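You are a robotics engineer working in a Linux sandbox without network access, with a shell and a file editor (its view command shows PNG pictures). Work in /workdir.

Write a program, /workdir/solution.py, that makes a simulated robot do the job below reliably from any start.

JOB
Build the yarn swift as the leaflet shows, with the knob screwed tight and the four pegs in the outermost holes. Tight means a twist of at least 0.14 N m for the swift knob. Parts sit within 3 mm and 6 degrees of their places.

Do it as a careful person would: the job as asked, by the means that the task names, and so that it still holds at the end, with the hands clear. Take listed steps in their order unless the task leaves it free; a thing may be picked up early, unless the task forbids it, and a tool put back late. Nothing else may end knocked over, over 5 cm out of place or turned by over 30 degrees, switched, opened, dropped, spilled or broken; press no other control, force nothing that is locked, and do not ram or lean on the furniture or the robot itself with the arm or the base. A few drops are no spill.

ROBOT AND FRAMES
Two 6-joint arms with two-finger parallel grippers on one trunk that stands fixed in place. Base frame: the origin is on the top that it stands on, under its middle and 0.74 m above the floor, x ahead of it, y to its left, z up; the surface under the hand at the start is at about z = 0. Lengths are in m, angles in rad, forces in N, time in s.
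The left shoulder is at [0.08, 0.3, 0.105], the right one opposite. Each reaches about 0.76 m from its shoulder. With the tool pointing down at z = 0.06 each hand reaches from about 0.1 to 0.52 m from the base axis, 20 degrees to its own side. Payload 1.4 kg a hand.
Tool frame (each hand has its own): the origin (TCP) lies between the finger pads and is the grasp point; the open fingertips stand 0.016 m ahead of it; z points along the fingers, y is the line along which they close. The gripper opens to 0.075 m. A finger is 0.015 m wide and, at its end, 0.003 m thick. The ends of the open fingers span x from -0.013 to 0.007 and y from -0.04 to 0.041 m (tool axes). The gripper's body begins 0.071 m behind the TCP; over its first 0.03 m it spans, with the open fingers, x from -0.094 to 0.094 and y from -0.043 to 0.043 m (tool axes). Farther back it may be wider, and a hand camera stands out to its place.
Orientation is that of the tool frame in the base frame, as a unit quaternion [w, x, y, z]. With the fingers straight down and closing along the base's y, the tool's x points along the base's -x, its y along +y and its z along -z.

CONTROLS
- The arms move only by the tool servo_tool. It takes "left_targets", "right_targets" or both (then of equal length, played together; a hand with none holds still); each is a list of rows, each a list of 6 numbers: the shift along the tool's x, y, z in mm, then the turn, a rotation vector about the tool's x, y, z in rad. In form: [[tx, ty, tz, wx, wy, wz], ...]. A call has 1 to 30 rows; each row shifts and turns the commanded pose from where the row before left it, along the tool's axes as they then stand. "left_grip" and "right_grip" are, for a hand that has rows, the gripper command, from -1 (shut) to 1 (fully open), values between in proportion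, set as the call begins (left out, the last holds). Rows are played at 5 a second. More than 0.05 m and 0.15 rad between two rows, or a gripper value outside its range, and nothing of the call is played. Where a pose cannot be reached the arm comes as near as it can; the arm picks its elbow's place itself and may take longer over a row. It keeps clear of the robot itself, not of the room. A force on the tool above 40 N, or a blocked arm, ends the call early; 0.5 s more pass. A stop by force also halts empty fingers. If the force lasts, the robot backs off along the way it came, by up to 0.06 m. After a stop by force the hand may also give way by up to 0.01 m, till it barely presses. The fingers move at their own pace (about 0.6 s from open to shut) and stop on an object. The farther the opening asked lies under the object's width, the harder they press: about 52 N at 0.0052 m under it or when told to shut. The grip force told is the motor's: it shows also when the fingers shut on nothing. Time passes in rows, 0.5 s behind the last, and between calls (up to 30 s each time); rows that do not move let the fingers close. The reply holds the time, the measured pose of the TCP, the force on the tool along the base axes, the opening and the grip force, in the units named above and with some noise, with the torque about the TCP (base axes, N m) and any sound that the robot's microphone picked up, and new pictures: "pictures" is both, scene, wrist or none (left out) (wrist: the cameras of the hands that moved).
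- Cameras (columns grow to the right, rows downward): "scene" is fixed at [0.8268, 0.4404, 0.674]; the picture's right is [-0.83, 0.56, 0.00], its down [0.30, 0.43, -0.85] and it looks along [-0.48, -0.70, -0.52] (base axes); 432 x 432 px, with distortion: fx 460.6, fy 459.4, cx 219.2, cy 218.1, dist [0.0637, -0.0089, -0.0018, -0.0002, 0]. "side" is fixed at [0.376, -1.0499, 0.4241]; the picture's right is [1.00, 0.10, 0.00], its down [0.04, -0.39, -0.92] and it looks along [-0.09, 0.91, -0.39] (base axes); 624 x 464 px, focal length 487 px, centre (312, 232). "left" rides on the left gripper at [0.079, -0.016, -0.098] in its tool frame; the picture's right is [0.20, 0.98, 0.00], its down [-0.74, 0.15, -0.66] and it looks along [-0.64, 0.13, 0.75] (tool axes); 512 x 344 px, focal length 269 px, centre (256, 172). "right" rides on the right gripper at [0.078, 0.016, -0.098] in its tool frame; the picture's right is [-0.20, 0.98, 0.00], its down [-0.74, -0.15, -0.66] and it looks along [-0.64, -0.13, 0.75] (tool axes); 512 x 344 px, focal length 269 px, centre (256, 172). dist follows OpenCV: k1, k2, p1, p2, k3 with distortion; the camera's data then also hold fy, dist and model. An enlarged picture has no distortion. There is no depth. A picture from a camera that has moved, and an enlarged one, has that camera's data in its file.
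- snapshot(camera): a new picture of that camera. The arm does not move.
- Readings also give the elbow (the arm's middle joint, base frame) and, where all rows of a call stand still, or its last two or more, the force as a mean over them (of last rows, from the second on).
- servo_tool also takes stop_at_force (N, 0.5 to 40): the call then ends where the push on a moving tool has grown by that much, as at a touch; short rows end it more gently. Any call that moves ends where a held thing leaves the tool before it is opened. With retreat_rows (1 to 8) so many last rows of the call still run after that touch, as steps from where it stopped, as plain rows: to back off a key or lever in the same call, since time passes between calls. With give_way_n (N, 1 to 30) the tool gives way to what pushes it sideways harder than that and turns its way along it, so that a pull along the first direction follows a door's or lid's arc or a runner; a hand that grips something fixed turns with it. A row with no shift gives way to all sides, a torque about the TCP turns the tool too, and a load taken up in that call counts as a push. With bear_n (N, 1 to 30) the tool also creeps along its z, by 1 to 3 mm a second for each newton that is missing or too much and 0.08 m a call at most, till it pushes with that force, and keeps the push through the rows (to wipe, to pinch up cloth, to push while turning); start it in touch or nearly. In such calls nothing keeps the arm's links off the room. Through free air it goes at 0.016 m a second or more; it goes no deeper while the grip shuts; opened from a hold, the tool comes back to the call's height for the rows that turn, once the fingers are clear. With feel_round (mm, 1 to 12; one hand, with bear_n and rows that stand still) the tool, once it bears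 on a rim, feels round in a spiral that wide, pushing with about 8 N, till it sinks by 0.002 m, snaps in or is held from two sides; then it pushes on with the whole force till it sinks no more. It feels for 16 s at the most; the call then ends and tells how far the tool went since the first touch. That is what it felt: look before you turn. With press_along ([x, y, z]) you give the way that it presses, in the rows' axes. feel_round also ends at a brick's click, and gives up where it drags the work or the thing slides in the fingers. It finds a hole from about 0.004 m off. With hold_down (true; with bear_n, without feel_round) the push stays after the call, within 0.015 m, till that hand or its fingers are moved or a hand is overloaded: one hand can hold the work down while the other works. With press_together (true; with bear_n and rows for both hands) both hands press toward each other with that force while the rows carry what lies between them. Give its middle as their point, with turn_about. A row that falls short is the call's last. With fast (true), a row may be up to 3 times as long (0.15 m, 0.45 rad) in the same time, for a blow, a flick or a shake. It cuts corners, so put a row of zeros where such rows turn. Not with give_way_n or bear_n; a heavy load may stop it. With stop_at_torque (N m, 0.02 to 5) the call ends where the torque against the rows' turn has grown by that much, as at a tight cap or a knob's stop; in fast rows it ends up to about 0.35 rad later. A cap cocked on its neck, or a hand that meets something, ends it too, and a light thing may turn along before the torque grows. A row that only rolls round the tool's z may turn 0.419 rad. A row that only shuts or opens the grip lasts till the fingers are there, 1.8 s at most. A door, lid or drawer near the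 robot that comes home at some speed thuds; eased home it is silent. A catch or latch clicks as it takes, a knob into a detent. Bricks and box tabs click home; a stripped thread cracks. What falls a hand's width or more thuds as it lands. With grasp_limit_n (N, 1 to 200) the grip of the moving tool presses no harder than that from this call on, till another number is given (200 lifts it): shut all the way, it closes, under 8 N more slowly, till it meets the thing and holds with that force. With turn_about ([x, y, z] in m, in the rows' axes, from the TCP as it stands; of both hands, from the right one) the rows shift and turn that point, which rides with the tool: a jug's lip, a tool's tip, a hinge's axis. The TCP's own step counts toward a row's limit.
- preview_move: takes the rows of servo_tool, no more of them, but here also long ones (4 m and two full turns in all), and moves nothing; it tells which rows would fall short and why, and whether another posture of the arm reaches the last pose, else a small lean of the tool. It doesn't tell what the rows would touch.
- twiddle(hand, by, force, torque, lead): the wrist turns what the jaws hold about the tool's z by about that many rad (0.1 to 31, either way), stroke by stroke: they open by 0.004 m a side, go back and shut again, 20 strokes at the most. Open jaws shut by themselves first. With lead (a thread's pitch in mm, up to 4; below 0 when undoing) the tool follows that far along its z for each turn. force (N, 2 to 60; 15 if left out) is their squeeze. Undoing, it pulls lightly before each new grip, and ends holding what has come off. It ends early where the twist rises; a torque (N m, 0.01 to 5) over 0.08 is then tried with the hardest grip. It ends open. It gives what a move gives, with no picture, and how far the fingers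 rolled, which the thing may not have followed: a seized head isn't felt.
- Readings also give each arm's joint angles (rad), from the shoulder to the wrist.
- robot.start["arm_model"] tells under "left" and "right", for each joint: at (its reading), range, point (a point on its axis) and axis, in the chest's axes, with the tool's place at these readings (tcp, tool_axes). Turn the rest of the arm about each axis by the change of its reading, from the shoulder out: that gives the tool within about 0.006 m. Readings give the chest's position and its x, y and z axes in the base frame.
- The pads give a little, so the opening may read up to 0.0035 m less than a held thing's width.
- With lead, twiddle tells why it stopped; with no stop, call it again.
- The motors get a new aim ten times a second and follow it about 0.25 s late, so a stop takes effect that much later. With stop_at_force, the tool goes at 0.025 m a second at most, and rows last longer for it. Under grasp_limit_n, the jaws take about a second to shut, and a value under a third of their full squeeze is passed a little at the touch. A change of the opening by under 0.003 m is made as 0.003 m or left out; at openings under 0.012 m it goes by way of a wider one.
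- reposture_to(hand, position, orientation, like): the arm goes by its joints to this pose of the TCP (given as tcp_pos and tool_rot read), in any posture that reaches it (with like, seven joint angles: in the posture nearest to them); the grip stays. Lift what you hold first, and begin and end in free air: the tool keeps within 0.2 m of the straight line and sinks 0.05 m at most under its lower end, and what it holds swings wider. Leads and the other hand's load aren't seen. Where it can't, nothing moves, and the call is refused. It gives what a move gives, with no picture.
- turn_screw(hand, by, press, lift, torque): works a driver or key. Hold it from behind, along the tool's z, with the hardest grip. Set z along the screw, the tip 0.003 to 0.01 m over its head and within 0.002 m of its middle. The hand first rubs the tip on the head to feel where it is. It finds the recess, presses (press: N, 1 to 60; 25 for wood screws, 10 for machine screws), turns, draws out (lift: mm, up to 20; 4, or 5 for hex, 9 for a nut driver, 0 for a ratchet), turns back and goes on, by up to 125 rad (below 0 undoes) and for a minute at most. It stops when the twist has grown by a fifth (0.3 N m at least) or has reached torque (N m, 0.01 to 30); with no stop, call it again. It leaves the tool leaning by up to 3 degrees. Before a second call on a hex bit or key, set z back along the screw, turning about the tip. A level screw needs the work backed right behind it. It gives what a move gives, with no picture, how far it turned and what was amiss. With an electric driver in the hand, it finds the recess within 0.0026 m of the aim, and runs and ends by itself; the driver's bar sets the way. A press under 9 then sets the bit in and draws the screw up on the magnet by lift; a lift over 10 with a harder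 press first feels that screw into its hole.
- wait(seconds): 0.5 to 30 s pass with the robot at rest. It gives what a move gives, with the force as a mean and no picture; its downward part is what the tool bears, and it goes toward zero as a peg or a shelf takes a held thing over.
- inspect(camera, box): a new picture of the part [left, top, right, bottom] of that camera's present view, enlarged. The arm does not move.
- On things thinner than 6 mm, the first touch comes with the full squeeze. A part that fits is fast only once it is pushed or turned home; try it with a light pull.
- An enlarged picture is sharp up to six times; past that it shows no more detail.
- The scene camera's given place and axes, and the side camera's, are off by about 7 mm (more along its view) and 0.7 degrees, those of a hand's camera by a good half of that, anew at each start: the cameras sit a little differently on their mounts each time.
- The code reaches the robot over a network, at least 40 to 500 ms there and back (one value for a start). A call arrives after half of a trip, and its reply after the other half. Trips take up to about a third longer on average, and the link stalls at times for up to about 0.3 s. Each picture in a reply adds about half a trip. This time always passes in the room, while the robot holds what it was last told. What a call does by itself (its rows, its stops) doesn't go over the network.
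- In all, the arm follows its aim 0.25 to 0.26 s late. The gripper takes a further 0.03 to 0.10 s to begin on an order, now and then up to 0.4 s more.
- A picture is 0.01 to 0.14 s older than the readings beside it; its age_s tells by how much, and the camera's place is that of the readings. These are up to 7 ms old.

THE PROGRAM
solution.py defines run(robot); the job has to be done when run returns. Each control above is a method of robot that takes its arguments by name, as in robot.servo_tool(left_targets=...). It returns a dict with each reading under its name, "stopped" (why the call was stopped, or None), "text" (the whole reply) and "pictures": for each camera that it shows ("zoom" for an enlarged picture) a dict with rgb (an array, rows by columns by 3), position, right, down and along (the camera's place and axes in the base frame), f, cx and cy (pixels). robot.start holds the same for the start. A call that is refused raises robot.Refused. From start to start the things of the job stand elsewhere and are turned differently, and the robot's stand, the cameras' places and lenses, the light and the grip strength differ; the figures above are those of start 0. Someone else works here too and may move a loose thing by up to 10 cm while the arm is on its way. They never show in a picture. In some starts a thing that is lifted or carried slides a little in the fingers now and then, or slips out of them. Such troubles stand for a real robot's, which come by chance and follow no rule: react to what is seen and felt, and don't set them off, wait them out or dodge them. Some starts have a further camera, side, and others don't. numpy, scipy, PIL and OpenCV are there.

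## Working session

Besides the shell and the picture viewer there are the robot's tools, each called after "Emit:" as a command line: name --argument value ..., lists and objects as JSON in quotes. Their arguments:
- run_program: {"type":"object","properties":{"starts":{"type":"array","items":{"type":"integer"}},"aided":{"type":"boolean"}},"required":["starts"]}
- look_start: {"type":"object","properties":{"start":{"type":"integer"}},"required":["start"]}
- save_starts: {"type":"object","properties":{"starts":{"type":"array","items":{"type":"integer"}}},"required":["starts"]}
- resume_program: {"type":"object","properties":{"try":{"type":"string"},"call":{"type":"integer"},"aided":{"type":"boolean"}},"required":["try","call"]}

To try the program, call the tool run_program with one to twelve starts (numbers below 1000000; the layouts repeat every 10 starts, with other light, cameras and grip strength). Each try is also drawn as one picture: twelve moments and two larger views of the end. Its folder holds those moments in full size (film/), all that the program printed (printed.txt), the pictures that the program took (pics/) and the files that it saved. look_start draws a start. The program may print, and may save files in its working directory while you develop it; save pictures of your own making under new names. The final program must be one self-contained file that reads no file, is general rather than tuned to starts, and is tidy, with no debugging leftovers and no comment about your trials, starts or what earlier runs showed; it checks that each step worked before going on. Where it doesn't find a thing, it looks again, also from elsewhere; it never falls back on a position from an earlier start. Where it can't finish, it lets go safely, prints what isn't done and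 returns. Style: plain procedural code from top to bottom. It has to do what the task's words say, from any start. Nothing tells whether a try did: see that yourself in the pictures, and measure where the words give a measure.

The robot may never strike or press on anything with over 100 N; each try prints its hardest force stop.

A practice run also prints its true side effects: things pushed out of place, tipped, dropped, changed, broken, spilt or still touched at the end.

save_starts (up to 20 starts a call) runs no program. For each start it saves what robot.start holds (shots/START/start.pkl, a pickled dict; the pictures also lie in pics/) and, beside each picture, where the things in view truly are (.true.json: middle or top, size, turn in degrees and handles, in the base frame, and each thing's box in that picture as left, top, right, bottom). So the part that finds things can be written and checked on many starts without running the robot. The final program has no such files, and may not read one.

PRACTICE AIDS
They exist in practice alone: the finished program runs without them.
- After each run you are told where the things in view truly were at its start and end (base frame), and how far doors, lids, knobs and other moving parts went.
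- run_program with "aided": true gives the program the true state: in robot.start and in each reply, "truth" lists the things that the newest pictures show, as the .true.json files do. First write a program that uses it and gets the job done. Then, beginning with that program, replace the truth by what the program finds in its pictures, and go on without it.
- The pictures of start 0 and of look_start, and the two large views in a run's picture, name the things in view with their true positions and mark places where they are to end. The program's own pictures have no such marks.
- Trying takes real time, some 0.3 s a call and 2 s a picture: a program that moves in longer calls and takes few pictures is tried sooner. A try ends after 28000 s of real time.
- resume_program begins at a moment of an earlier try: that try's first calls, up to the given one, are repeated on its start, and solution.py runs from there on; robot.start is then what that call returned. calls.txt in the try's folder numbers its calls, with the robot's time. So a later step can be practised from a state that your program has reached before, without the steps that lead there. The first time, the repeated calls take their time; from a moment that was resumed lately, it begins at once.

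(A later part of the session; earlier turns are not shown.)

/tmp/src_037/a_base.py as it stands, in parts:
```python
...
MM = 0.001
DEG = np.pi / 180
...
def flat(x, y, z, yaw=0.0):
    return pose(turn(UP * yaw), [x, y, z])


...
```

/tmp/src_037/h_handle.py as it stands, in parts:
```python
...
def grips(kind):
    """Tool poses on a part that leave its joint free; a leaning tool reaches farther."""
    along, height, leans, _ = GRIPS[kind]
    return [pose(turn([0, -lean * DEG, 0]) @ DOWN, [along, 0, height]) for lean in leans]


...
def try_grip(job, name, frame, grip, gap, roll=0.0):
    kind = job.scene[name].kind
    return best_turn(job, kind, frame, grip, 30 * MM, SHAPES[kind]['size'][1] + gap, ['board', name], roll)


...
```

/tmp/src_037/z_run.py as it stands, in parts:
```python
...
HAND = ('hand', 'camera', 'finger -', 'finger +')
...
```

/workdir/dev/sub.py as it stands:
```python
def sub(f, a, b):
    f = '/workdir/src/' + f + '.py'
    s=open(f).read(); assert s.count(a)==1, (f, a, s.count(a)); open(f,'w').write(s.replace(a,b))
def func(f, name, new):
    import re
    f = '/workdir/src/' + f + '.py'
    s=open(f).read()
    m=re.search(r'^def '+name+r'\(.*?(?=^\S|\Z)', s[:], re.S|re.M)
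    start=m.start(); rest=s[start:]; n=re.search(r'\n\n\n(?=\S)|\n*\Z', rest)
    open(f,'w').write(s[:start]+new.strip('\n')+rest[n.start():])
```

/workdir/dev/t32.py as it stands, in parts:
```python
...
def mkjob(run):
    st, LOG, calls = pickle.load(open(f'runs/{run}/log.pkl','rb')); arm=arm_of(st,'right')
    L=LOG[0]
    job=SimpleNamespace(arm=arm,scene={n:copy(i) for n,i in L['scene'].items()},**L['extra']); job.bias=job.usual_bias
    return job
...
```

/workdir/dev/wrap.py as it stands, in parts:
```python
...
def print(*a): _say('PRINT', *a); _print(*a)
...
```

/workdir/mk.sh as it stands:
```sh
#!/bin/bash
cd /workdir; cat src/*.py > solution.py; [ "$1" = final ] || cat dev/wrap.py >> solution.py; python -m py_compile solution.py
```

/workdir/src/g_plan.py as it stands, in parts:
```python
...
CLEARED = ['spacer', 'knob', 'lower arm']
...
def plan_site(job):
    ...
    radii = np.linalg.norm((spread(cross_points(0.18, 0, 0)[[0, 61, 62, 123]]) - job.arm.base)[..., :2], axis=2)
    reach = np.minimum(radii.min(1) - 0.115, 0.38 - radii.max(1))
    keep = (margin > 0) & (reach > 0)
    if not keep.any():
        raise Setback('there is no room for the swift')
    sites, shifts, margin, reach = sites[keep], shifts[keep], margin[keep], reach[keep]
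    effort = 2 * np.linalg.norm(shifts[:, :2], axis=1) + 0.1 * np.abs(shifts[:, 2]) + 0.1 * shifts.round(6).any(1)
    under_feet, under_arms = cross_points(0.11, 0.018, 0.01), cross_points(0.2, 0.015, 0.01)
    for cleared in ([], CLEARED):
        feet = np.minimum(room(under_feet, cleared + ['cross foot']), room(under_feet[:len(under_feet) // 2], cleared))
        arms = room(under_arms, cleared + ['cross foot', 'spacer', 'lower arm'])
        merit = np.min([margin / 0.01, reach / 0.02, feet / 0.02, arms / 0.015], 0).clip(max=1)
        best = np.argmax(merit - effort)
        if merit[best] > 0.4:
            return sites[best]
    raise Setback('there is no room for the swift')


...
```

View /tmp/o.png

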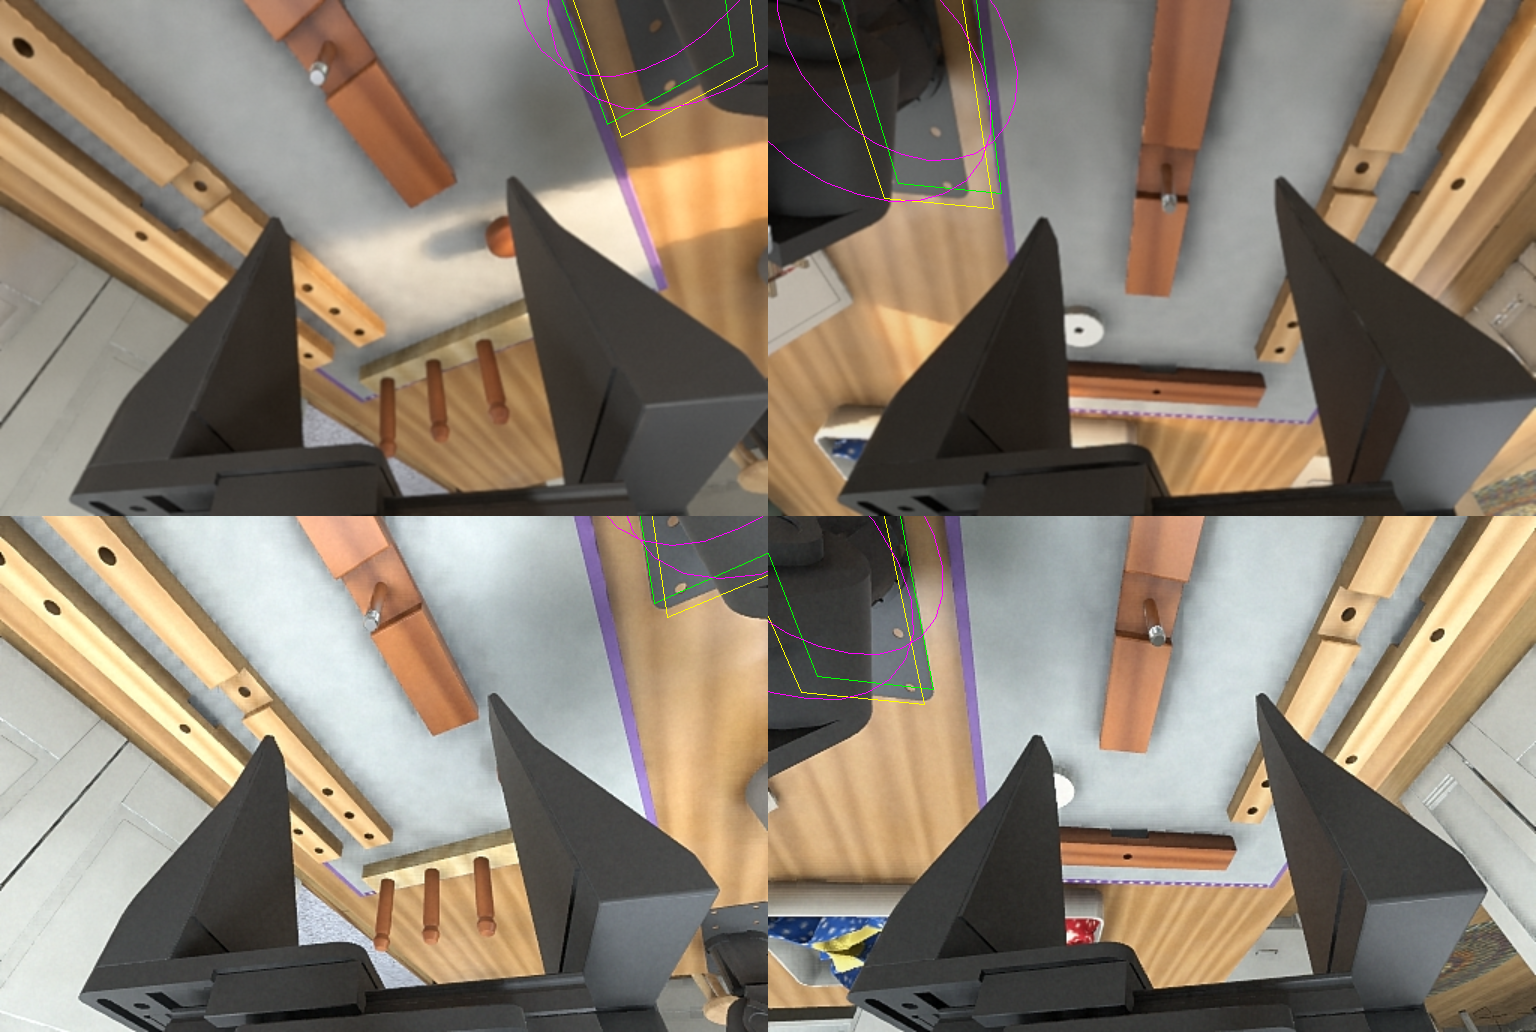

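```bash
cd /workdir && python - <<'E'
import sys; sys.path.insert(0,'dev')
from sub import *
sub('g_plan',"for cleared in ([], CLEARED):","for cleared, enough in (([], 0.4), (CLEARED, 0.15)):")
sub('g_plan',"if merit[best] > 0.4:","if merit[best] > enough:")
E
./mk.sh; cat dev/t32.py | head -30; (time python dev/t38.py none 1 0 037_start31 037_start20 037_start25 037_start27 037_start29 037_start30 037_start32 037_start33 034_start18 034_start24 034_start26 034_start28 034_start21) 2>&1 | tail -20
```

```text
import sys, pickle, collections; sys.path.insert(0,'/workdir/dev')
from ov import *
np.set_printoptions(precision=3,suppress=True,linewidth=200)
rng=np.random.default_rng(1)
def mkjob(run):
    st, LOG, calls = pickle.load(open(f'runs/{run}/log.pkl','rb')); arm=arm_of(st,'right')
    L=LOG[0]
    job=SimpleNamespace(arm=arm,scene={n:copy(i) for n,i in L['scene'].items()},**L['extra']); job.bias=job.usual_bias
    return job
def displaced(job,name):
    while True:
        r=rng.uniform(0.03,0.1); a=rng.uniform(0,2*np.pi); yaw=rng.uniform(-20,20)*DEG
        p=job.scene[name].pose
        fr=flat(p[0,3]+r*np.cos(a),p[1,3]+r*np.sin(a),p[2,3],yaw_of(p)+yaw)
        pts=place(fr,SHAPES[job.scene[name].kind]['point'])
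        loc=place(inverse(job.scene['board'].pose),pts)
        if (np.abs(loc[:,:2])>SHAPES['board']['size'][:2]/2+0.005).any(): continue
        if distances(job,pts,['board',name]+[n for n in job.scene if name in chain(job.scene,n)]).min()<0.004: continue
        return fr
if __name__=='__main__':
  for run in ('034_start19','034_start17'):
    job=mkjob(run)
    for name in ('foot','cross foot','spacer','lower arm','upper arm','knob'):
        base=job.scene[name]; res=[]
        for k in range(40):
            fr=displaced(job,name)
            job.scene[name]=lying(base.kind,fr)
            w=SHAPES[base.kind]['size'][1]
            usual=max(best_turn(job,base.kind,fr,g,30*MM,w+20*MM,['board',name])[0] for g in grips(base.kind))
            best=(usual,)
037_start31 none late bad 0 fetched 0
037_start20 none late bad 0 fetched 0
037_start25 none late bad 0 fetched 0
037_start27 none late bad 0 fetched 0
037_start29 none late bad 0 fetched 0
037_start30 none late bad 0 fetched 0
037_start32 none late bad 0 fetched 0
037_start33 none late bad 0 fetched 0
034_start18 none late bad 0 fetched 0
034_start24 none late bad 0 fetched 0
034_start26 none late bad 0 fetched 0
034_start28 none late bad 0 fetched 0
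034_start21 none late bad 0 fetched 0

real	1m16.355s
user	1m17.922s
sys	0m1.799s
```

```bash
cd /workdir && (timeout 550 python dev/t38.py foot 20 0 037_start31 037_start25 > /tmp/a.txt 2>&1 & timeout 550 python dev/t38.py spacer,knob,"cross foot" 10 0 037_start31 034_start28 > /tmp/b.txt 2>&1; wait); cat /tmp/a.txt /tmp/b.txt
```

```text
    037_start31 foot [ 0.229 -0.42 ] the spacer cannot be reached ['foot:32/0', 'cross foot:32/0'] site [ 0.202 -0.314] -52
    037_start31 foot [ 0.279 -0.415] the spacer cannot be reached ['foot:32/0', 'cross foot:32/0'] site [ 0.204 -0.325] -55
037_start31 foot late bad 2 fetched 1
037_start25 foot late bad 0 fetched 9
037_start31 spacer late bad 0 fetched 1
037_start31 knob late bad 0 fetched 4
037_start31 cross foot late bad 0 fetched 0
034_start28 spacer late bad 0 fetched 0
034_start28 knob late bad 0 fetched 3
034_start28 cross foot late bad 0 fetched 1
```

```bash
cd /workdir && cat > dev/t41.py <<'E'
import sys; sys.path.insert(0,'/workdir/dev')
from t32 import *
job=mkjob('037_start31')
print(job.arm.base)
for r in (0.115,0.12,0.125,0.13,0.135,0.14,0.15):
    out=[]
    for kind,z in (('spacer',0.028),('knob',0.058),('cross foot',0.008),('lower arm',0.04),('upper arm',0.04)):
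        goal=flat(job.arm.base[0]+r,job.arm.base[1],z,-52*DEG+(np.pi/2 if kind in('cross foot','upper arm') else 0))
        sc=job.scene; job.scene={n:sc[n] for n in (*HAND,'board')}; job.scene[kind]=sc[kind]
        out.append(max(try_grip(job,kind,goal,g,12*MM)[0] for g in grips(kind))); job.scene=sc
    print(r,np.round(out,2))
E
python dev/t41.py; cat src/e_arm.py
```

```text
[ 0.06 -0.3   0.  ]
0.115 [-1.25  1.   -2.22  0.    0.  ]
0.12 [-1.25  1.   -1.73  0.    0.  ]
0.125 [-1.25  1.   -1.23  0.    0.  ]
0.13 [-1.25  1.   -0.73  0.06  0.  ]
0.135 [-1.25  1.   -0.23  0.52  0.  ]
0.14 [-0.88  1.    0.27  0.99  0.12]
0.15 [0.11 1.   1.   1.   1.  ]
# ---------------------------------------------------------------- the arm
# The true joint angles are the readings plus the gears' backlash and a bias, which each picture renews. They
# trail the command by the friction's play and by a sag, which each free move renews.

JOINTS = [0, 1, 3, 4, 5, 6]
SHOULDER = 1
PLAY = np.array([0.009, 0.011, 0.012, 0.010, 0.0105, 0.011])
BACKLASH = np.array([0.0025, 0.0005, 0.0005, 0.002, 0.0013, 0.0012])
SCATTER = 0.002
DOWN = np.diag([-1.0, 1.0, -1.0])
STILL = [0.0] * 6
OPEN = 75 * MM


def arm_of(start, hand):
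    model = start['arm_model'][hand]
    chest = pose(np.eye(3), start['chest position'])
    points = place(chest, model['point'])[JOINTS]
    return SimpleNamespace(axes=unit(np.array(model['axis']))[JOINTS], points=points, base=points[0] * [1, 1, 0],
                           at=np.array(model['at'])[JOINTS], limits=np.array(model['range'])[JOINTS],
                           tool=chest @ pose(turn(turn_vector(np.array(model['tool_axes']).T)), model['tcp']))


def forward(arm, joints):
    """The tool's pose, and how each joint shifts and turns it."""
    frame, axes, points = np.eye(4), [], []
    for axis, point, angle in zip(arm.axes, arm.points, joints - arm.at):
        axes.append(frame[:3, :3] @ axis)
        points.append(place(frame, point))
        rotation = turn(axis * angle)
        frame = frame @ pose(rotation, point - rotation @ point)
    frame = frame @ arm.tool
    return frame, np.c_[np.cross(axes, frame[:3, 3] - np.array(points)), axes].T


def tool_at(arm, joints):
    return forward(arm, joints)[0]


def bearing(arm, position):
    return np.arctan2(position[1] - arm.base[1], position[0] - arm.base[0])


def joints_for(arm, frame, joints=None):
    """The joint angles for a tool pose, whatever their limits; not numbers where there are none."""
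    if joints is None:
        azimuth = bearing(arm, frame[:3, 3])
        joints = np.array([azimuth, 0.2, 1.8, 1.1, 1.57, wrap(azimuth - yaw_of(frame) - np.pi)])
    for _ in range(20):
        reached, slopes = forward(arm, joints)
        error = np.r_[frame[:3, 3] - reached[:3, 3], turn_vector(frame[:3, :3] @ reached[:3, :3].T)]
        if np.abs(error).max() < 1e-6:
            return joints
        step = np.linalg.lstsq(slopes, error, rcond=1e-6)[0]
        joints = joints + step * min(1, 0.5 / np.abs(step).max())
    return np.full(6, np.nan)


def joint_room(job, joints):
    """How far the nearest joint is from its limit."""
    room = np.minimum(joints - job.bias - job.arm.limits[:, 0], job.arm.limits[:, 1] - joints + job.bias).min()
    return room if np.isfinite(room) else -1.0


def read_pose(reply, hand):
    w, x, y, z = reply[hand + '_tool_rot']
    return pose(Rotation.from_quat([x, y, z, w]).as_matrix(), reply[hand + '_tcp_pos'])


def camera_pose(picture):
    axes = np.array([picture['right'], picture['down'], picture['along']]).T
    return pose(turn(turn_vector(axes)), picture['position'])


def note(job, reply):
    """Takes a reply's readings into the scene."""
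    job.reply = reply
    read = joints_for(job.arm, read_pose(reply, job.hand), np.array(reply[job.hand + '_joint angles'])[JOINTS])
    job.joints = np.clip(job.joints, read - BACKLASH, read + BACKLASH)
    job.width = reply[job.hand + '_width']
    job.scene['hand'].pose = job.scene['hand'].expected = tool_at(job.arm, job.joints + job.bias)
    job.scene['finger -'].pose, job.scene['finger +'].pose = flat(0, -job.width / 2, 0), flat(0, job.width / 2, 0)


def servo(job, rows, opening=None, **options):
    if opening is not None:
        options[job.hand + '_grip'] = float(np.clip(2 * opening / OPEN - 1, -1, 1))
    note(job, job.robot.servo_tool(**{job.hand + '_targets': rows}, **options))
    if job.reply['stopped']:
        job.command = job.joints + job.sag


def anchor(job):
    """Commands the present pose outright, as the sum of all rows and stops drifts from where it is reckoned to be."""
    frame = tool_at(job.arm, job.joints)
    x, y, z, w = Rotation.from_matrix(frame[:3, :3]).as_quat()
    try:
        reply = job.robot.reposture_to(hand=job.hand, position=frame[:3, 3].tolist(), orientation=[w, x, y, z],
                                       like=list(job.reply[job.hand + '_joint angles']))
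    except job.robot.Refused:
        return
    job.command, job.sag = job.joints, np.zeros(6)
    note(job, reply)


def play(job, commands, **options):
    """Sends joint commands as rows, split where they are too long."""
    way = [job.command]
    for joints in commands:
        step = step_between(tool_at(job.arm, way[-1]), tool_at(job.arm, joints))
        way += list(np.linspace(way[-1], joints, int(max(np.linalg.norm(step[:3]) / 0.04, np.linalg.norm(step[3:]) / 0.14)) + 2)[1:])
    for first in range(0, len(way) - 1, 30):
        frames = [tool_at(job.arm, joints) for joints in way[first:first + 31]]
        job.command = way[first:first + 31][-1]
        servo(job, [(step_between(a, b) / np.repeat([MM, 1], 3)).tolist() for a, b in zip(frames, frames[1:])], **options)
        if job.reply['stopped']:
            raise Setback('the move was stopped: ' + str(job.reply['stopped']))


def follow(job, path, free=True, **options):
    """Goes through true joint angles, leading each joint by its play in the way that it has to go."""
    before, slack = job.joints + job.bias, job.command - job.joints - job.sag
    commands, travelled = [], np.zeros(6)
    for joints in path:
        step = joints - before
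        slack = np.where(step == 0, slack, np.clip(slack + 15 * step, -job.play, job.play))
        travelled = np.where(travelled * step >= 0, travelled + step, step)
        commands.append(np.clip(joints - job.bias + job.sag + slack, *(job.arm.limits + [0.01, -0.01]).T))
        before = joints
    play(job, commands + commands[-1:] * 4 * free, **options)
    if free:
        slack, way = job.command - job.joints - job.sag, np.sign(travelled) * (np.abs(travelled) > 0.003)
        surprise = slack - np.where(way, way * job.play, np.clip(slack, -1.2 * job.play, 1.2 * job.play))
        job.sag = job.sag + 0.25 * surprise
        job.play = np.clip(job.play + 0.1 * way * surprise * (np.abs(travelled) < 0.15), 0.5 * PLAY, 2 * PLAY)


def line(job, joints, goal, pace):
    """The joint angles along a straight way to the goal, in steps of the given length."""
    start = tool_at(job.arm, joints)
    step = step_between(start, goal)
    count = int(max(np.linalg.norm(step[:3]) / pace, np.linalg.norm(step[3:]) / 0.08)) + 1
    path = [joints]
    for share in np.arange(1, count + 1) / count:
        path.append(joints_for(job.arm, nudge(start, step * share), path[-1]))
        if joint_room(job, path[-1]) < min(0, joint_room(job, joints)):
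            return path[1:-1]
    return path[1:]


def sweep(job, first, last):
    """The joint angles between two postures, setting off and arriving gently."""
    slopes = [forward(job.arm, first + share * (last - first))[1] @ (last - first) for share in (0, 0.5, 1)]
    count = int(max(max(np.linalg.norm(slope[:3]) / 0.018, np.linalg.norm(slope[3:]) / 0.06) for slope in slopes)) + 2
    return [first + (last - first) * (1 - np.cos(np.pi * i / count)) / 2 for i in range(1, count + 1)]


def go_straight(job, goal, pace=8 * MM, **options):
    path = line(job, job.joints + job.bias, goal, pace)
    if not path:
        raise Setback('a pose is out of reach')
    follow(job, path, **options)


def slopes_at(job, point):
    """How each joint shifts a point of the tool and turns the tool."""
    frame, slopes = forward(job.arm, job.joints + job.bias)
    return np.vstack([slopes[:3] + np.cross(slopes[3:].T, frame[:3, :3] @ point).T, slopes[3:]])


def adjust(job, error, slopes):
    """Makes up for an error, given in tolerances, with no more joints than pay: each one lands with some scatter."""
    options = []
    for used in product((0, 1), repeat=6):
        step = used * np.linalg.lstsq(slopes * used, error, rcond=1e-6)[0]
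        cost = np.sum((error - slopes @ step) ** 2) + np.sum((slopes * used * SCATTER) ** 2) + 0.05 * sum(used)
        options.append((cost + 100 * step @ step, step))
    step = min(options[1:], key=lambda option: option[0])[1]
    rise = min(step[SHOULDER], 0) * np.eye(6)[SHOULDER]
    follow(job, [job.joints + job.bias + part for part in (rise, (rise + step) / 2, step)])


def dip(job, depth, point=(0, 0, 0)):
    """Lowers a point of the tool by the shoulder alone, as that keeps the aim."""
    step = np.eye(6)[SHOULDER] * -depth / slopes_at(job, point)[2, SHOULDER]
    follow(job, [job.joints + job.bias + step * share for share in (0.25, 0.5, 0.75, 1)], free=False)


def swivel(job, start, centre, angle, drop=0.0):
    """The joint angles that turn a tool pose about the upright through a point, as far as the wrist goes."""
    path = [job.joints + job.bias]
    for share in np.arange(1, 30) / 29:
        joints = joints_for(job.arm, flat(*centre[:2], -drop * share, angle * share) @ flat(*-centre[:2], 0) @ start, path[-1])
        if joint_room(job, joints) < min(0.1, joint_room(job, path[-1])):
            break
        path.append(joints)
    return path


def set_fingers(job, opening, **options):
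    servo(job, [STILL] * 3, opening, **options)
```

```bash
cd /workdir && cat src/f_find.py; cat dev/wrap.py; cat dev/ov.py | head -40
```

```text
# ---------------------------------------------------------------- finding the board and the parts
# Pictures are redrawn as seen from straight above, on a grid of cells in a given frame.

def from_above(image, picture, camera, frame, xs, ys, height):
    """The image's values on a level grid; not numbers where the picture does not reach."""
    points = place(inverse(camera) @ frame, np.stack([*np.meshgrid(xs, ys), np.full((len(ys), len(xs)), height)], -1))
    slope = points[..., :2] / np.maximum(points[..., 2:], 1e-3)
    spread = np.minimum(np.sum(slope ** 2, -1, keepdims=True), 2)
    k1, k2 = picture.get('dist', (0, 0))[:2]
    pixels = slope * (1 + k1 * spread + k2 * spread ** 2) * picture['f'] + [picture['cx'], picture['cy']] - 0.5
    values = sample(image.astype(np.float32), np.clip(pixels, -9, 9999))
    values[(pixels < 0).any(-1) | (pixels > image.shape[1::-1]).any(-1)] = np.nan
    return values


def stencil(length, width, yaw, cell, reach):
    """How far each cell of a square lies outside a turned rectangle, along it and across it."""
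    x, y = np.meshgrid(*[np.arange(-int(reach / cell), int(reach / cell) + 1) * cell] * 2)
    return np.abs(x * np.cos(yaw) + y * np.sin(yaw)) - length / 2, np.abs(y * np.cos(yaw) - x * np.sin(yaw)) - width / 2


def mean_over(image, mask):
    return cv2.filter2D(image, -1, (mask / mask.sum()).astype(np.float32), borderType=cv2.BORDER_CONSTANT)


def purple_of(picture):
    """The thin purple lines in a picture."""
    look = look_of(cv2.GaussianBlur(picture['rgb'], (0, 0), 0.7).astype(np.float32))
    purple = (look[..., 0] - look[..., 1] > 0.25) & (look[..., 1] < -0.08) & (look[..., 0] > -0.05)
    return purple & (look[..., 0] + look[..., 1] < 0.25)


def board_in(pictures):
    """The board's rough pose from its purple binding, or None."""
    cell, (length, width, _) = 8 * MM, SHAPES['board']['size']
    xs, ys = np.arange(-0.4, 1.0, cell), np.arange(-1.0, 1.0, cell)
    shown = np.zeros((len(ys), len(xs)), np.float32)
    for picture in pictures:
        purple = cv2.dilate(purple_of(picture).astype(np.uint8), np.ones((3, 3)))
        shown = np.fmax(shown, from_above(purple, picture, camera_pose(picture), np.eye(4), xs, ys, MAT_TOP))
    near = cv2.GaussianBlur(cv2.dilate(shown, np.ones((3, 3))), (0, 0), 1)
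    found = []
    for yaw in np.arange(0, 180, 2) * DEG:
        outside = np.maximum(*stencil(length - cell, width - cell, yaw, cell, 0.38))
        score = mean_over(near, np.abs(outside) < cell / 2) - 2 * mean_over(near, outside < -5 * cell)
        row, column = np.unravel_index(score.argmax(), score.shape)
        found.append((score.max(), xs[column], ys[row], yaw))
    score, x, y, yaw = max(found)
    return flat(x, y, 0, yaw) if score > 0.3 else None


def fit_mount(scene, pictures):
    """Where the camera sits on the hand, from the outline of the fingers against a bright background."""
    picture = {**pictures[0], 'rgb': np.sort([picture['rgb'] for picture in pictures], 0)[-2]}
    hand = {name: copy(scene[name]) for name in ('hand', 'camera', 'finger -', 'finger +')}
    given, hand['camera'].doubt = hand['camera'].pose, six(4, 4, 6, 0.45, 0.45, 0.45)
    edges = scene_edges(hand, picture, True)
    score = cv2.dilate(np.clip(edge_scores(picture, edges, 40)[0], 0, 1), np.ones((1, 5)))
    shifts = np.array(list(product(range(-10, 11), range(-10, 11), range(-16, 17, 2)))) * MM
    offsets = np.sum((project(picture, edges['point'] - shifts[:, None]) - edges['pixel']) * edges['across'], 2)
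    met = score[np.arange(len(score)), np.rint(2 * np.clip(offsets + 40, 0, 80)).astype(int)] @ edges['length']
    hand['camera'].pose = given @ flat(*shifts[met.argmax()])
    return fit(hand, picture, (8, 6, 4, 3), fingers=True)['camera'].pose


def fit_board(job, views):
    """The board's pose and the joints' bias at which the binding lies on the board's outline in all views."""
    rays = []
    for view in views:
        pixels = np.argwhere(purple_of(view.picture))[:, ::-1]
        pixels = pixels[in_frame(view.picture, pixels)]
        rays.append(rays_of(view.picture, pixels[::len(pixels) // 300 + 1]))
    rough, half = job.scene['board'].pose, SHAPES['board']['size'][:2] / 2 - 3 * MM

    def misses(values):
        board, found = rough @ flat(values[0], values[1], 0, values[2]), [values / np.repeat([0.05, 0.02], [3, 6])]
        for view, ways in zip(views, rays):
            camera = inverse(board) @ tool_at(job.arm, view.joints + values[3:]) @ job.scene['camera'].pose
            ways = ways @ camera[:3, :3].T
            reach = (camera[2, 3] - 6 * MM) / np.maximum(-ways[:, 2], 0.1)
            found.append(np.max(np.abs(camera[:2, 3] + ways[:, :2] * reach[:, None]) - half, 1) / (0.02 * reach))
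        return np.concatenate(found)

    values = np.zeros(9)
    for scale in (6, 2, 1):
        values = least_squares(misses, values, loss='cauchy', f_scale=scale, x_scale=0.01, max_nfev=15).x
    return rough @ flat(values[0], values[1], 0, values[2]), values[3:]


def covered(scene, picture):
    """The pixels that known things, the fingers and the gripper's body take up."""
    height, width = picture['rgb'].shape[:2]
    mask, frames = np.zeros((height, width), np.uint8), frames_in_camera(scene)
    for name, item in scene.items():
        for body in SHAPES[item.kind]['solids'] if item.kind not in (None, 'board') else []:
            corners = place(frames[name], body['corners'])
            outline = np.clip(project(picture, corners[corners[:, 2] > 0.01]), -9999, 9999)
            if len(outline) > 2:
                cv2.fillConvexPoly(mask, cv2.convexHull(outline.astype(np.int32)), 1)
    pixels = np.stack(np.meshgrid(np.arange(width), np.arange(height)), -1)
    return (cv2.dilate(mask, np.ones((7, 7))) > 0) | ~in_frame(picture, pixels)


def seen_from(scene, view):
    """The scene with the hand and its fingers as they were for an earlier picture."""
    return {**scene, **view.hand}


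def likeness(scene, view, stuff):
    """How much each pixel looks like that stuff, from 0 to 1; not numbers where known things hide the mat."""
    scene, picture = seen_from(scene, view), view.picture
    look = look_of(cv2.GaussianBlur(picture['rgb'], (0, 0), 0.8).astype(np.float32))
    hidden = covered(scene, picture)
    grey = ~hidden & (np.abs(look[..., :2]) < 0.2).all(-1)
    if grey.any():
        look -= np.median(look[grey], 0)
    wood = np.clip((look[..., 1] - 0.08) / 0.12, 0, 1)
    red = np.clip((look[..., 0] - 0.55 * look[..., 1] - 0.11) / 0.08, 0, 1)
    white = np.clip(0.4 + look[..., 2] / 0.6, 0, 1)
    like = red * wood if stuff == RED else white * (1 - wood) if stuff == WHITE else wood * (1 - red)
    return np.where(hidden, np.nan, like)


def candidates(scene, views, kind, attitude):
    """The likeliest poses of a part of that kind, in an attitude that is given with its height over the mat."""
    cell, form, board = 3 * MM, SHAPES[kind], scene['board'].pose
    corners = place(attitude, form['point'])
    (length, width, _), low = np.ptp(corners, axis=0), corners.min(0)
    half = SHAPES['board']['size'][:2] / 2
    xs, ys = [np.arange(-side - 0.06, side + 0.06, cell) for side in half]
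    layers = np.array([from_above(likeness(scene, view, form['stuff']), view.picture, where(seen_from(scene, view), 'camera'),
                                  board, xs, ys, MAT_TOP + low[2] + 10 * MM) for view in views])
    known = np.isfinite(layers).sum(0)
    like = np.where(known > 0, np.nansum(layers, 0) / np.maximum(known, 1), 0.4).astype(np.float32)
    like[(np.abs(ys)[:, None] > half[1] - 6 * MM) | (np.abs(xs) > half[0] - 6 * MM)] = 0.4
    yaws = np.arange(0, np.pi, 10 * MM / length) if length > 1.5 * width else [0.0]
    scores = []
    for yaw in yaws:
        along, across = stencil(length, width, yaw, cell, length / 2 + 0.025)
        outside = np.maximum(along, across) if len(yaws) > 1 else np.hypot(along + length / 2, across + width / 2) - width / 2
        inside, around = outside < -2 * MM, (outside > 4 * MM) & (outside < 16 * MM)
        ends = np.abs(along) < 16 * MM
        against = around * (1 + 3 * ends) + 100 * (kind == 'spacer') * (outside < 4 * MM - width / 2)
        scores.append(mean_over(like, inside * (1 + 3 * ends)) - mean_over(like, against))
    score, best = np.max(scores, 0), np.argmax(scores, 0)
    peaks = np.argwhere((score == cv2.dilate(score, np.ones((13, 13)))) & (score > max(0.08, 0.5 * score.max())))
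    centring = flat(-low[0] - length / 2, -low[1] - width / 2, MAT_TOP) @ attitude
    return [board @ flat(xs[column], ys[row], 0, yaws[best[row, column]]) @ centring
            for row, column in sorted(peaks, key=lambda peak: -score[tuple(peak)])[:4]]


def weigh(scene, views, name, item):
    """Fits a thing from a rough pose to the three views that show it best.

    Returns the share of its edge that they show, the length met less that missed, and the fitted things."""
    scene = {**scene, name: item}
    riders = [other for other in scene if name in chain(scene, other)]

    def in_sight(view):
        edges = scene_edges(seen_from(scene, view), view.picture, False)
        return edges['length'][np.isin(edges['name'], riders)].sum()

    best = sorted(views, key=in_sight)[-3:]
    for view in best:
        fitted = fit(seen_from(scene, view), view.picture, (12, 6, 3))
        scene.update({other: fitted[other] for other in riders})
        scene[name].expected = scene[name].pose if item.on is None else item.expected
    met = shown = 0
    for view in best:
        fitted = fit(seen_from(scene, view), view.picture, (6, 3))
        judge(fitted, view.picture)
        met, shown = met + fitted[name].met, shown + fitted[name].shown
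    return SimpleNamespace(share=met / (shown + 20), gain=2 * met - shown, things={other: scene[other] for other in riders})


def find_part(scene, views, name, kind):
    """Puts a loose part into the scene where the views show it best; returns whether they do."""
    twin = {'foot': 'cross foot', 'cross foot': 'foot', 'lower arm': 'upper arm', 'upper arm': 'lower arm'}.get(kind)
    best = 0.6
    for frame in candidates(scene, views, kind, np.eye(4)):
        found = weigh(scene, views, name, lying(kind, frame, ROUGH))
        frame = found.things[name].pose
        if found.share > best and (not twin or found.gain > weigh(scene, views, name, lying(twin, frame, ROUGH)).gain):
            best, item = found.share, lying(kind, frame)
        if best > 0.8:
            break
    if best > 0.6:
        scene[name] = item
    return best > 0.6


def find_seated(scene, views, name, item):
    """Puts a part into the scene if the views show it at that seat; returns whether they do."""
    found = weigh(scene, views, name, item)
    if found.share > 0.55:
        scene.update(found.things)
    return found.share > 0.55


def feet_turned(scene, angle):
    """The scene with the feet turned under the arms, so that these lie at that angle to them."""
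    foot, arm = scene['foot'].pose, scene['lower arm']
    turned = foot @ flat(0, 0, 0, yaw_of(arm.pose) - angle)
    return {**scene, 'foot': lying('foot', turned), 'lower arm': thing(arm.kind, inverse(turned) @ foot @ arm.pose, arm.doubt, 'foot')}


def find_swift(scene, views, swift):
    """Puts what is built so far into the scene, where it was or where the views show it better."""
    foot, arm = swift['foot'].pose, swift.get('lower arm')
    top = arm.pose if arm else np.eye(4)
    best = weigh({**scene, **swift}, views, 'foot', lying('foot', foot, ROUGH))
    if best.share < 0.7:
        for frame in candidates(scene, views, 'lower arm' if arm else 'foot', flat(0, 0, top[2, 3])):
            yaw = yaw_of(foot) + wrap(yaw_of(frame) - yaw_of(foot @ top), np.pi if arm and 'upper arm' not in swift else np.pi / 2)
            found = weigh({**scene, **swift}, views, 'foot', lying('foot', flat(*frame[:2, 3], MAT_TOP, yaw), ROUGH))
            best = max(best, found, key=lambda found: found.gain)
    scene.update(best.things)
    if arm:
        sights = [(fit(seen_from(scene, view), view.picture, (10, 5, 3)), view.picture) for view in views[1:3] + views[5:7]]
        angle = max(np.arange(-45, 45, 1.5) * DEG, key=lambda angle: sum(judge(feet_turned(sight, angle), picture) for sight, picture in sights))
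        scene.update(feet_turned(scene, angle))
    if not find_seated(scene, views, 'foot', lying('foot', scene['foot'].pose)):
        raise Setback('the swift is not to be seen')



# ---- development logging
import pickle as _pk, traceback as _tb, sys as _sys, time as _time
_LOG = []; _TXT = []; _N = [0]
np.set_printoptions(precision=2, suppress=True, linewidth=220)
def _say(*a): _TXT.append(' '.join(str(x) for x in a))
def _stack():
    f = _sys._getframe(2); out = []
    while f and f.f_code.co_name != '_real_run' and len(out) < 9:
        n = f.f_code.co_name
        if n not in ('run', 'wrapped', '<module>'): out.append(n)
        if n == 'run': break
        f = f.f_back
    return '<'.join(out[:3])
_look = look
def look(job, *a, **k):
    before = job.scene['hand'].pose
    try: return _look(job, *a, **k)
    finally:
        r = job.reply; sc = {n: copy(i) for n, i in job.scene.items()}
        f = _sys._getframe(1).f_locals
        m = miss_of(job, f['base'], f['seat']) / six(1,1,1,1,1,1) if job.held and 'seat' in f and 'base' in f else ''
        if isinstance(m, str) and 'grip' in f and 'name' in f and f['name'] in sc: m = 'g' + str(step_between(where(sc, f['name']) @ f['grip'], sc['hand'].pose) / six(1,1,1,1,1,1))
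        _LOG.append(dict(picture=r['pictures'].get(job.hand), scene=sc, truth=r.get('truth'), tag=_stack(), call=_N[0], held=job.held, bias=job.bias, joints=job.joints, command=job.command, sag=job.sag.copy(), extra={k: copy(v) for k, v in vars(job).items() if k not in ('robot', 'arm', 'scene', 'reply', 'views')}))
        low = {n: (round(i.seen), round(float(i.support), 2)) for n, i in sc.items() if i.kind and i.seen > 10 and i.support < 0.6}
        _say(f'#{len(_LOG)-1} c{_N[0]} {_stack()} [{job.held}] w{job.width*1000:.1f} F{np.array(r[job.hand+"_ft_force"]).round(0)}', m, f"try{f['tries']}" if 'tries' in f else '', low or '')
_print = print
def print(*a): _say('PRINT', *a); _print(*a)
_SURV = []
_look_around = look_around
def look_around(job):
    v = _look_around(job); _SURV.append(dict(views=v, scene={n: copy(i) for n, i in job.scene.items()}, call=_N[0], truth=job.reply.get('truth'))); _say('SURVEY c', _N[0], 'bias', (job.usual_bias*1000).round()); return v
_weigh = weigh
def weigh(scene, views, name, item):
    out = _weigh(scene, views, name, item); _say(f'      weigh {name} as {item.kind}: {out.share*100:.0f}% {out.gain:.0f} at', (out.things[name].pose[:3, 3] * 1000).round(), round(yaw_of(out.things[name].pose)/DEG,1)); return out
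_survey = survey
def survey(job):
    t = _time.process_time(); _survey(job); _say('SURVEYED', f'{_time.process_time() - t:.0f}s', [(n, i.on) for n, i in job.scene.items() if n not in HAND], 'askew', arms_askew(job) / DEG if fitted(job, 'upper arm') else '')
_MOVES = []
_follow = follow
def follow(job, path, free=True, **options):
    before = job.joints + job.bias; c0 = job.command; j0 = job.joints
    _follow(job, path, free, **options)
    _MOVES.append(dict(path=np.array([before] + list(path)), free=free, c0=c0, j0=j0, command=job.command, joints=job.joints, bias=job.bias, held=job.held, tag=_stack(), call=_N[0]))
class _R:
    def __init__(s, r): s.r = r; s.start = r.start; s.Refused = r.Refused; s.calls = []
    def __getattr__(s, n):
        def call(**k):
            out = getattr(s.r, n)(**k); _N[0] += 1
            s.calls.append((n, k, {a: b for a, b in out.items() if a not in ('pictures',)}))
            if 'screw_knob' in _stack() and 'regrip' not in _stack() and 'look' not in _stack(): _say('   torque', out['right_torque'][2], out['right_ft_force'][2])
            if out.get('stopped'): _say('   STOP', n, out['stopped'])
            extra = [l for l in out['text'].split('\n') if l.strip() and not l.startswith(('left', 'right', 'chest', 'clock', 'stops so', 'stopped in')) and 'picture' not in l]
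            if extra: _say('   TEXT', n, extra)
            return out
        return call
_real_run = run
def run(robot):
    r = _R(robot)
    try: _real_run(r)
    except Exception: _say(_tb.format_exc()); print(_tb.format_exc().strip().split("\n")[-1])
    _pk.dump((robot.start, _LOG, r.calls), open('log.pkl', 'wb')); _pk.dump(_SURV, open('surv.pkl', 'wb')); _pk.dump(_MOVES, open('moves.pkl', 'wb')); open('log.txt', 'w').write('\n'.join(_TXT) + '\n')
"""python dev/ov.py rundir out.png scale i j k ... : overlays of logged looks"""
import sys, pickle, numpy as np, cv2
sys.path.insert(0,'/workdir/dev')
from devlib import load
G=load(); globals().update(G)
def overlay(L, scale=2, crop=None):
    pic, sc = L['picture'], L['scene']
    im = cv2.resize(pic['rgb'], None, fx=scale, fy=scale, interpolation=cv2.INTER_CUBIC)[..., ::-1].copy()
    e = scene_edges(sc, pic, False)
    if len(e['name']):
        off, s = match_edges(pic, e, 3)
        met = ((np.abs(off) < 1.3) & (s > 0)).any(1)
        for p, m in zip(e['pixel'], met):
            cv2.circle(im, tuple(np.rint((p + .5) * scale - .5).astype(int).tolist()), 1, (0,255,0) if m else (0,0,255), -1)
    if crop: im = im[int(crop[1]*scale):int(crop[3]*scale), int(crop[0]*scale):int(crop[2]*scale)].copy()
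    return im
if __name__ == '__main__':
    st, LOG, calls = pickle.load(open(sys.argv[1] + '/log.pkl', 'rb'))
    scale = float(sys.argv[3]); ims = []; crop=None
    for a in sys.argv[4:]:
        if ',' in a: crop=[int(v) for v in a.split(',')]; continue
        im = overlay(LOG[int(a)], scale, crop); cv2.putText(im, f"#{a} {LOG[int(a)]['tag']}", (4, 14), 0, .45, (255,255,0), 1); ims.append(im)
    cols = max(1, min(len(ims), 1600 // ims[0].shape[1]))
    while len(ims) % cols: ims.append(np.zeros_like(ims[0]))
    cv2.imwrite(sys.argv[2], np.vstack([np.hstack(ims[i:i+cols]) for i in range(0, len(ims), cols)]))
```

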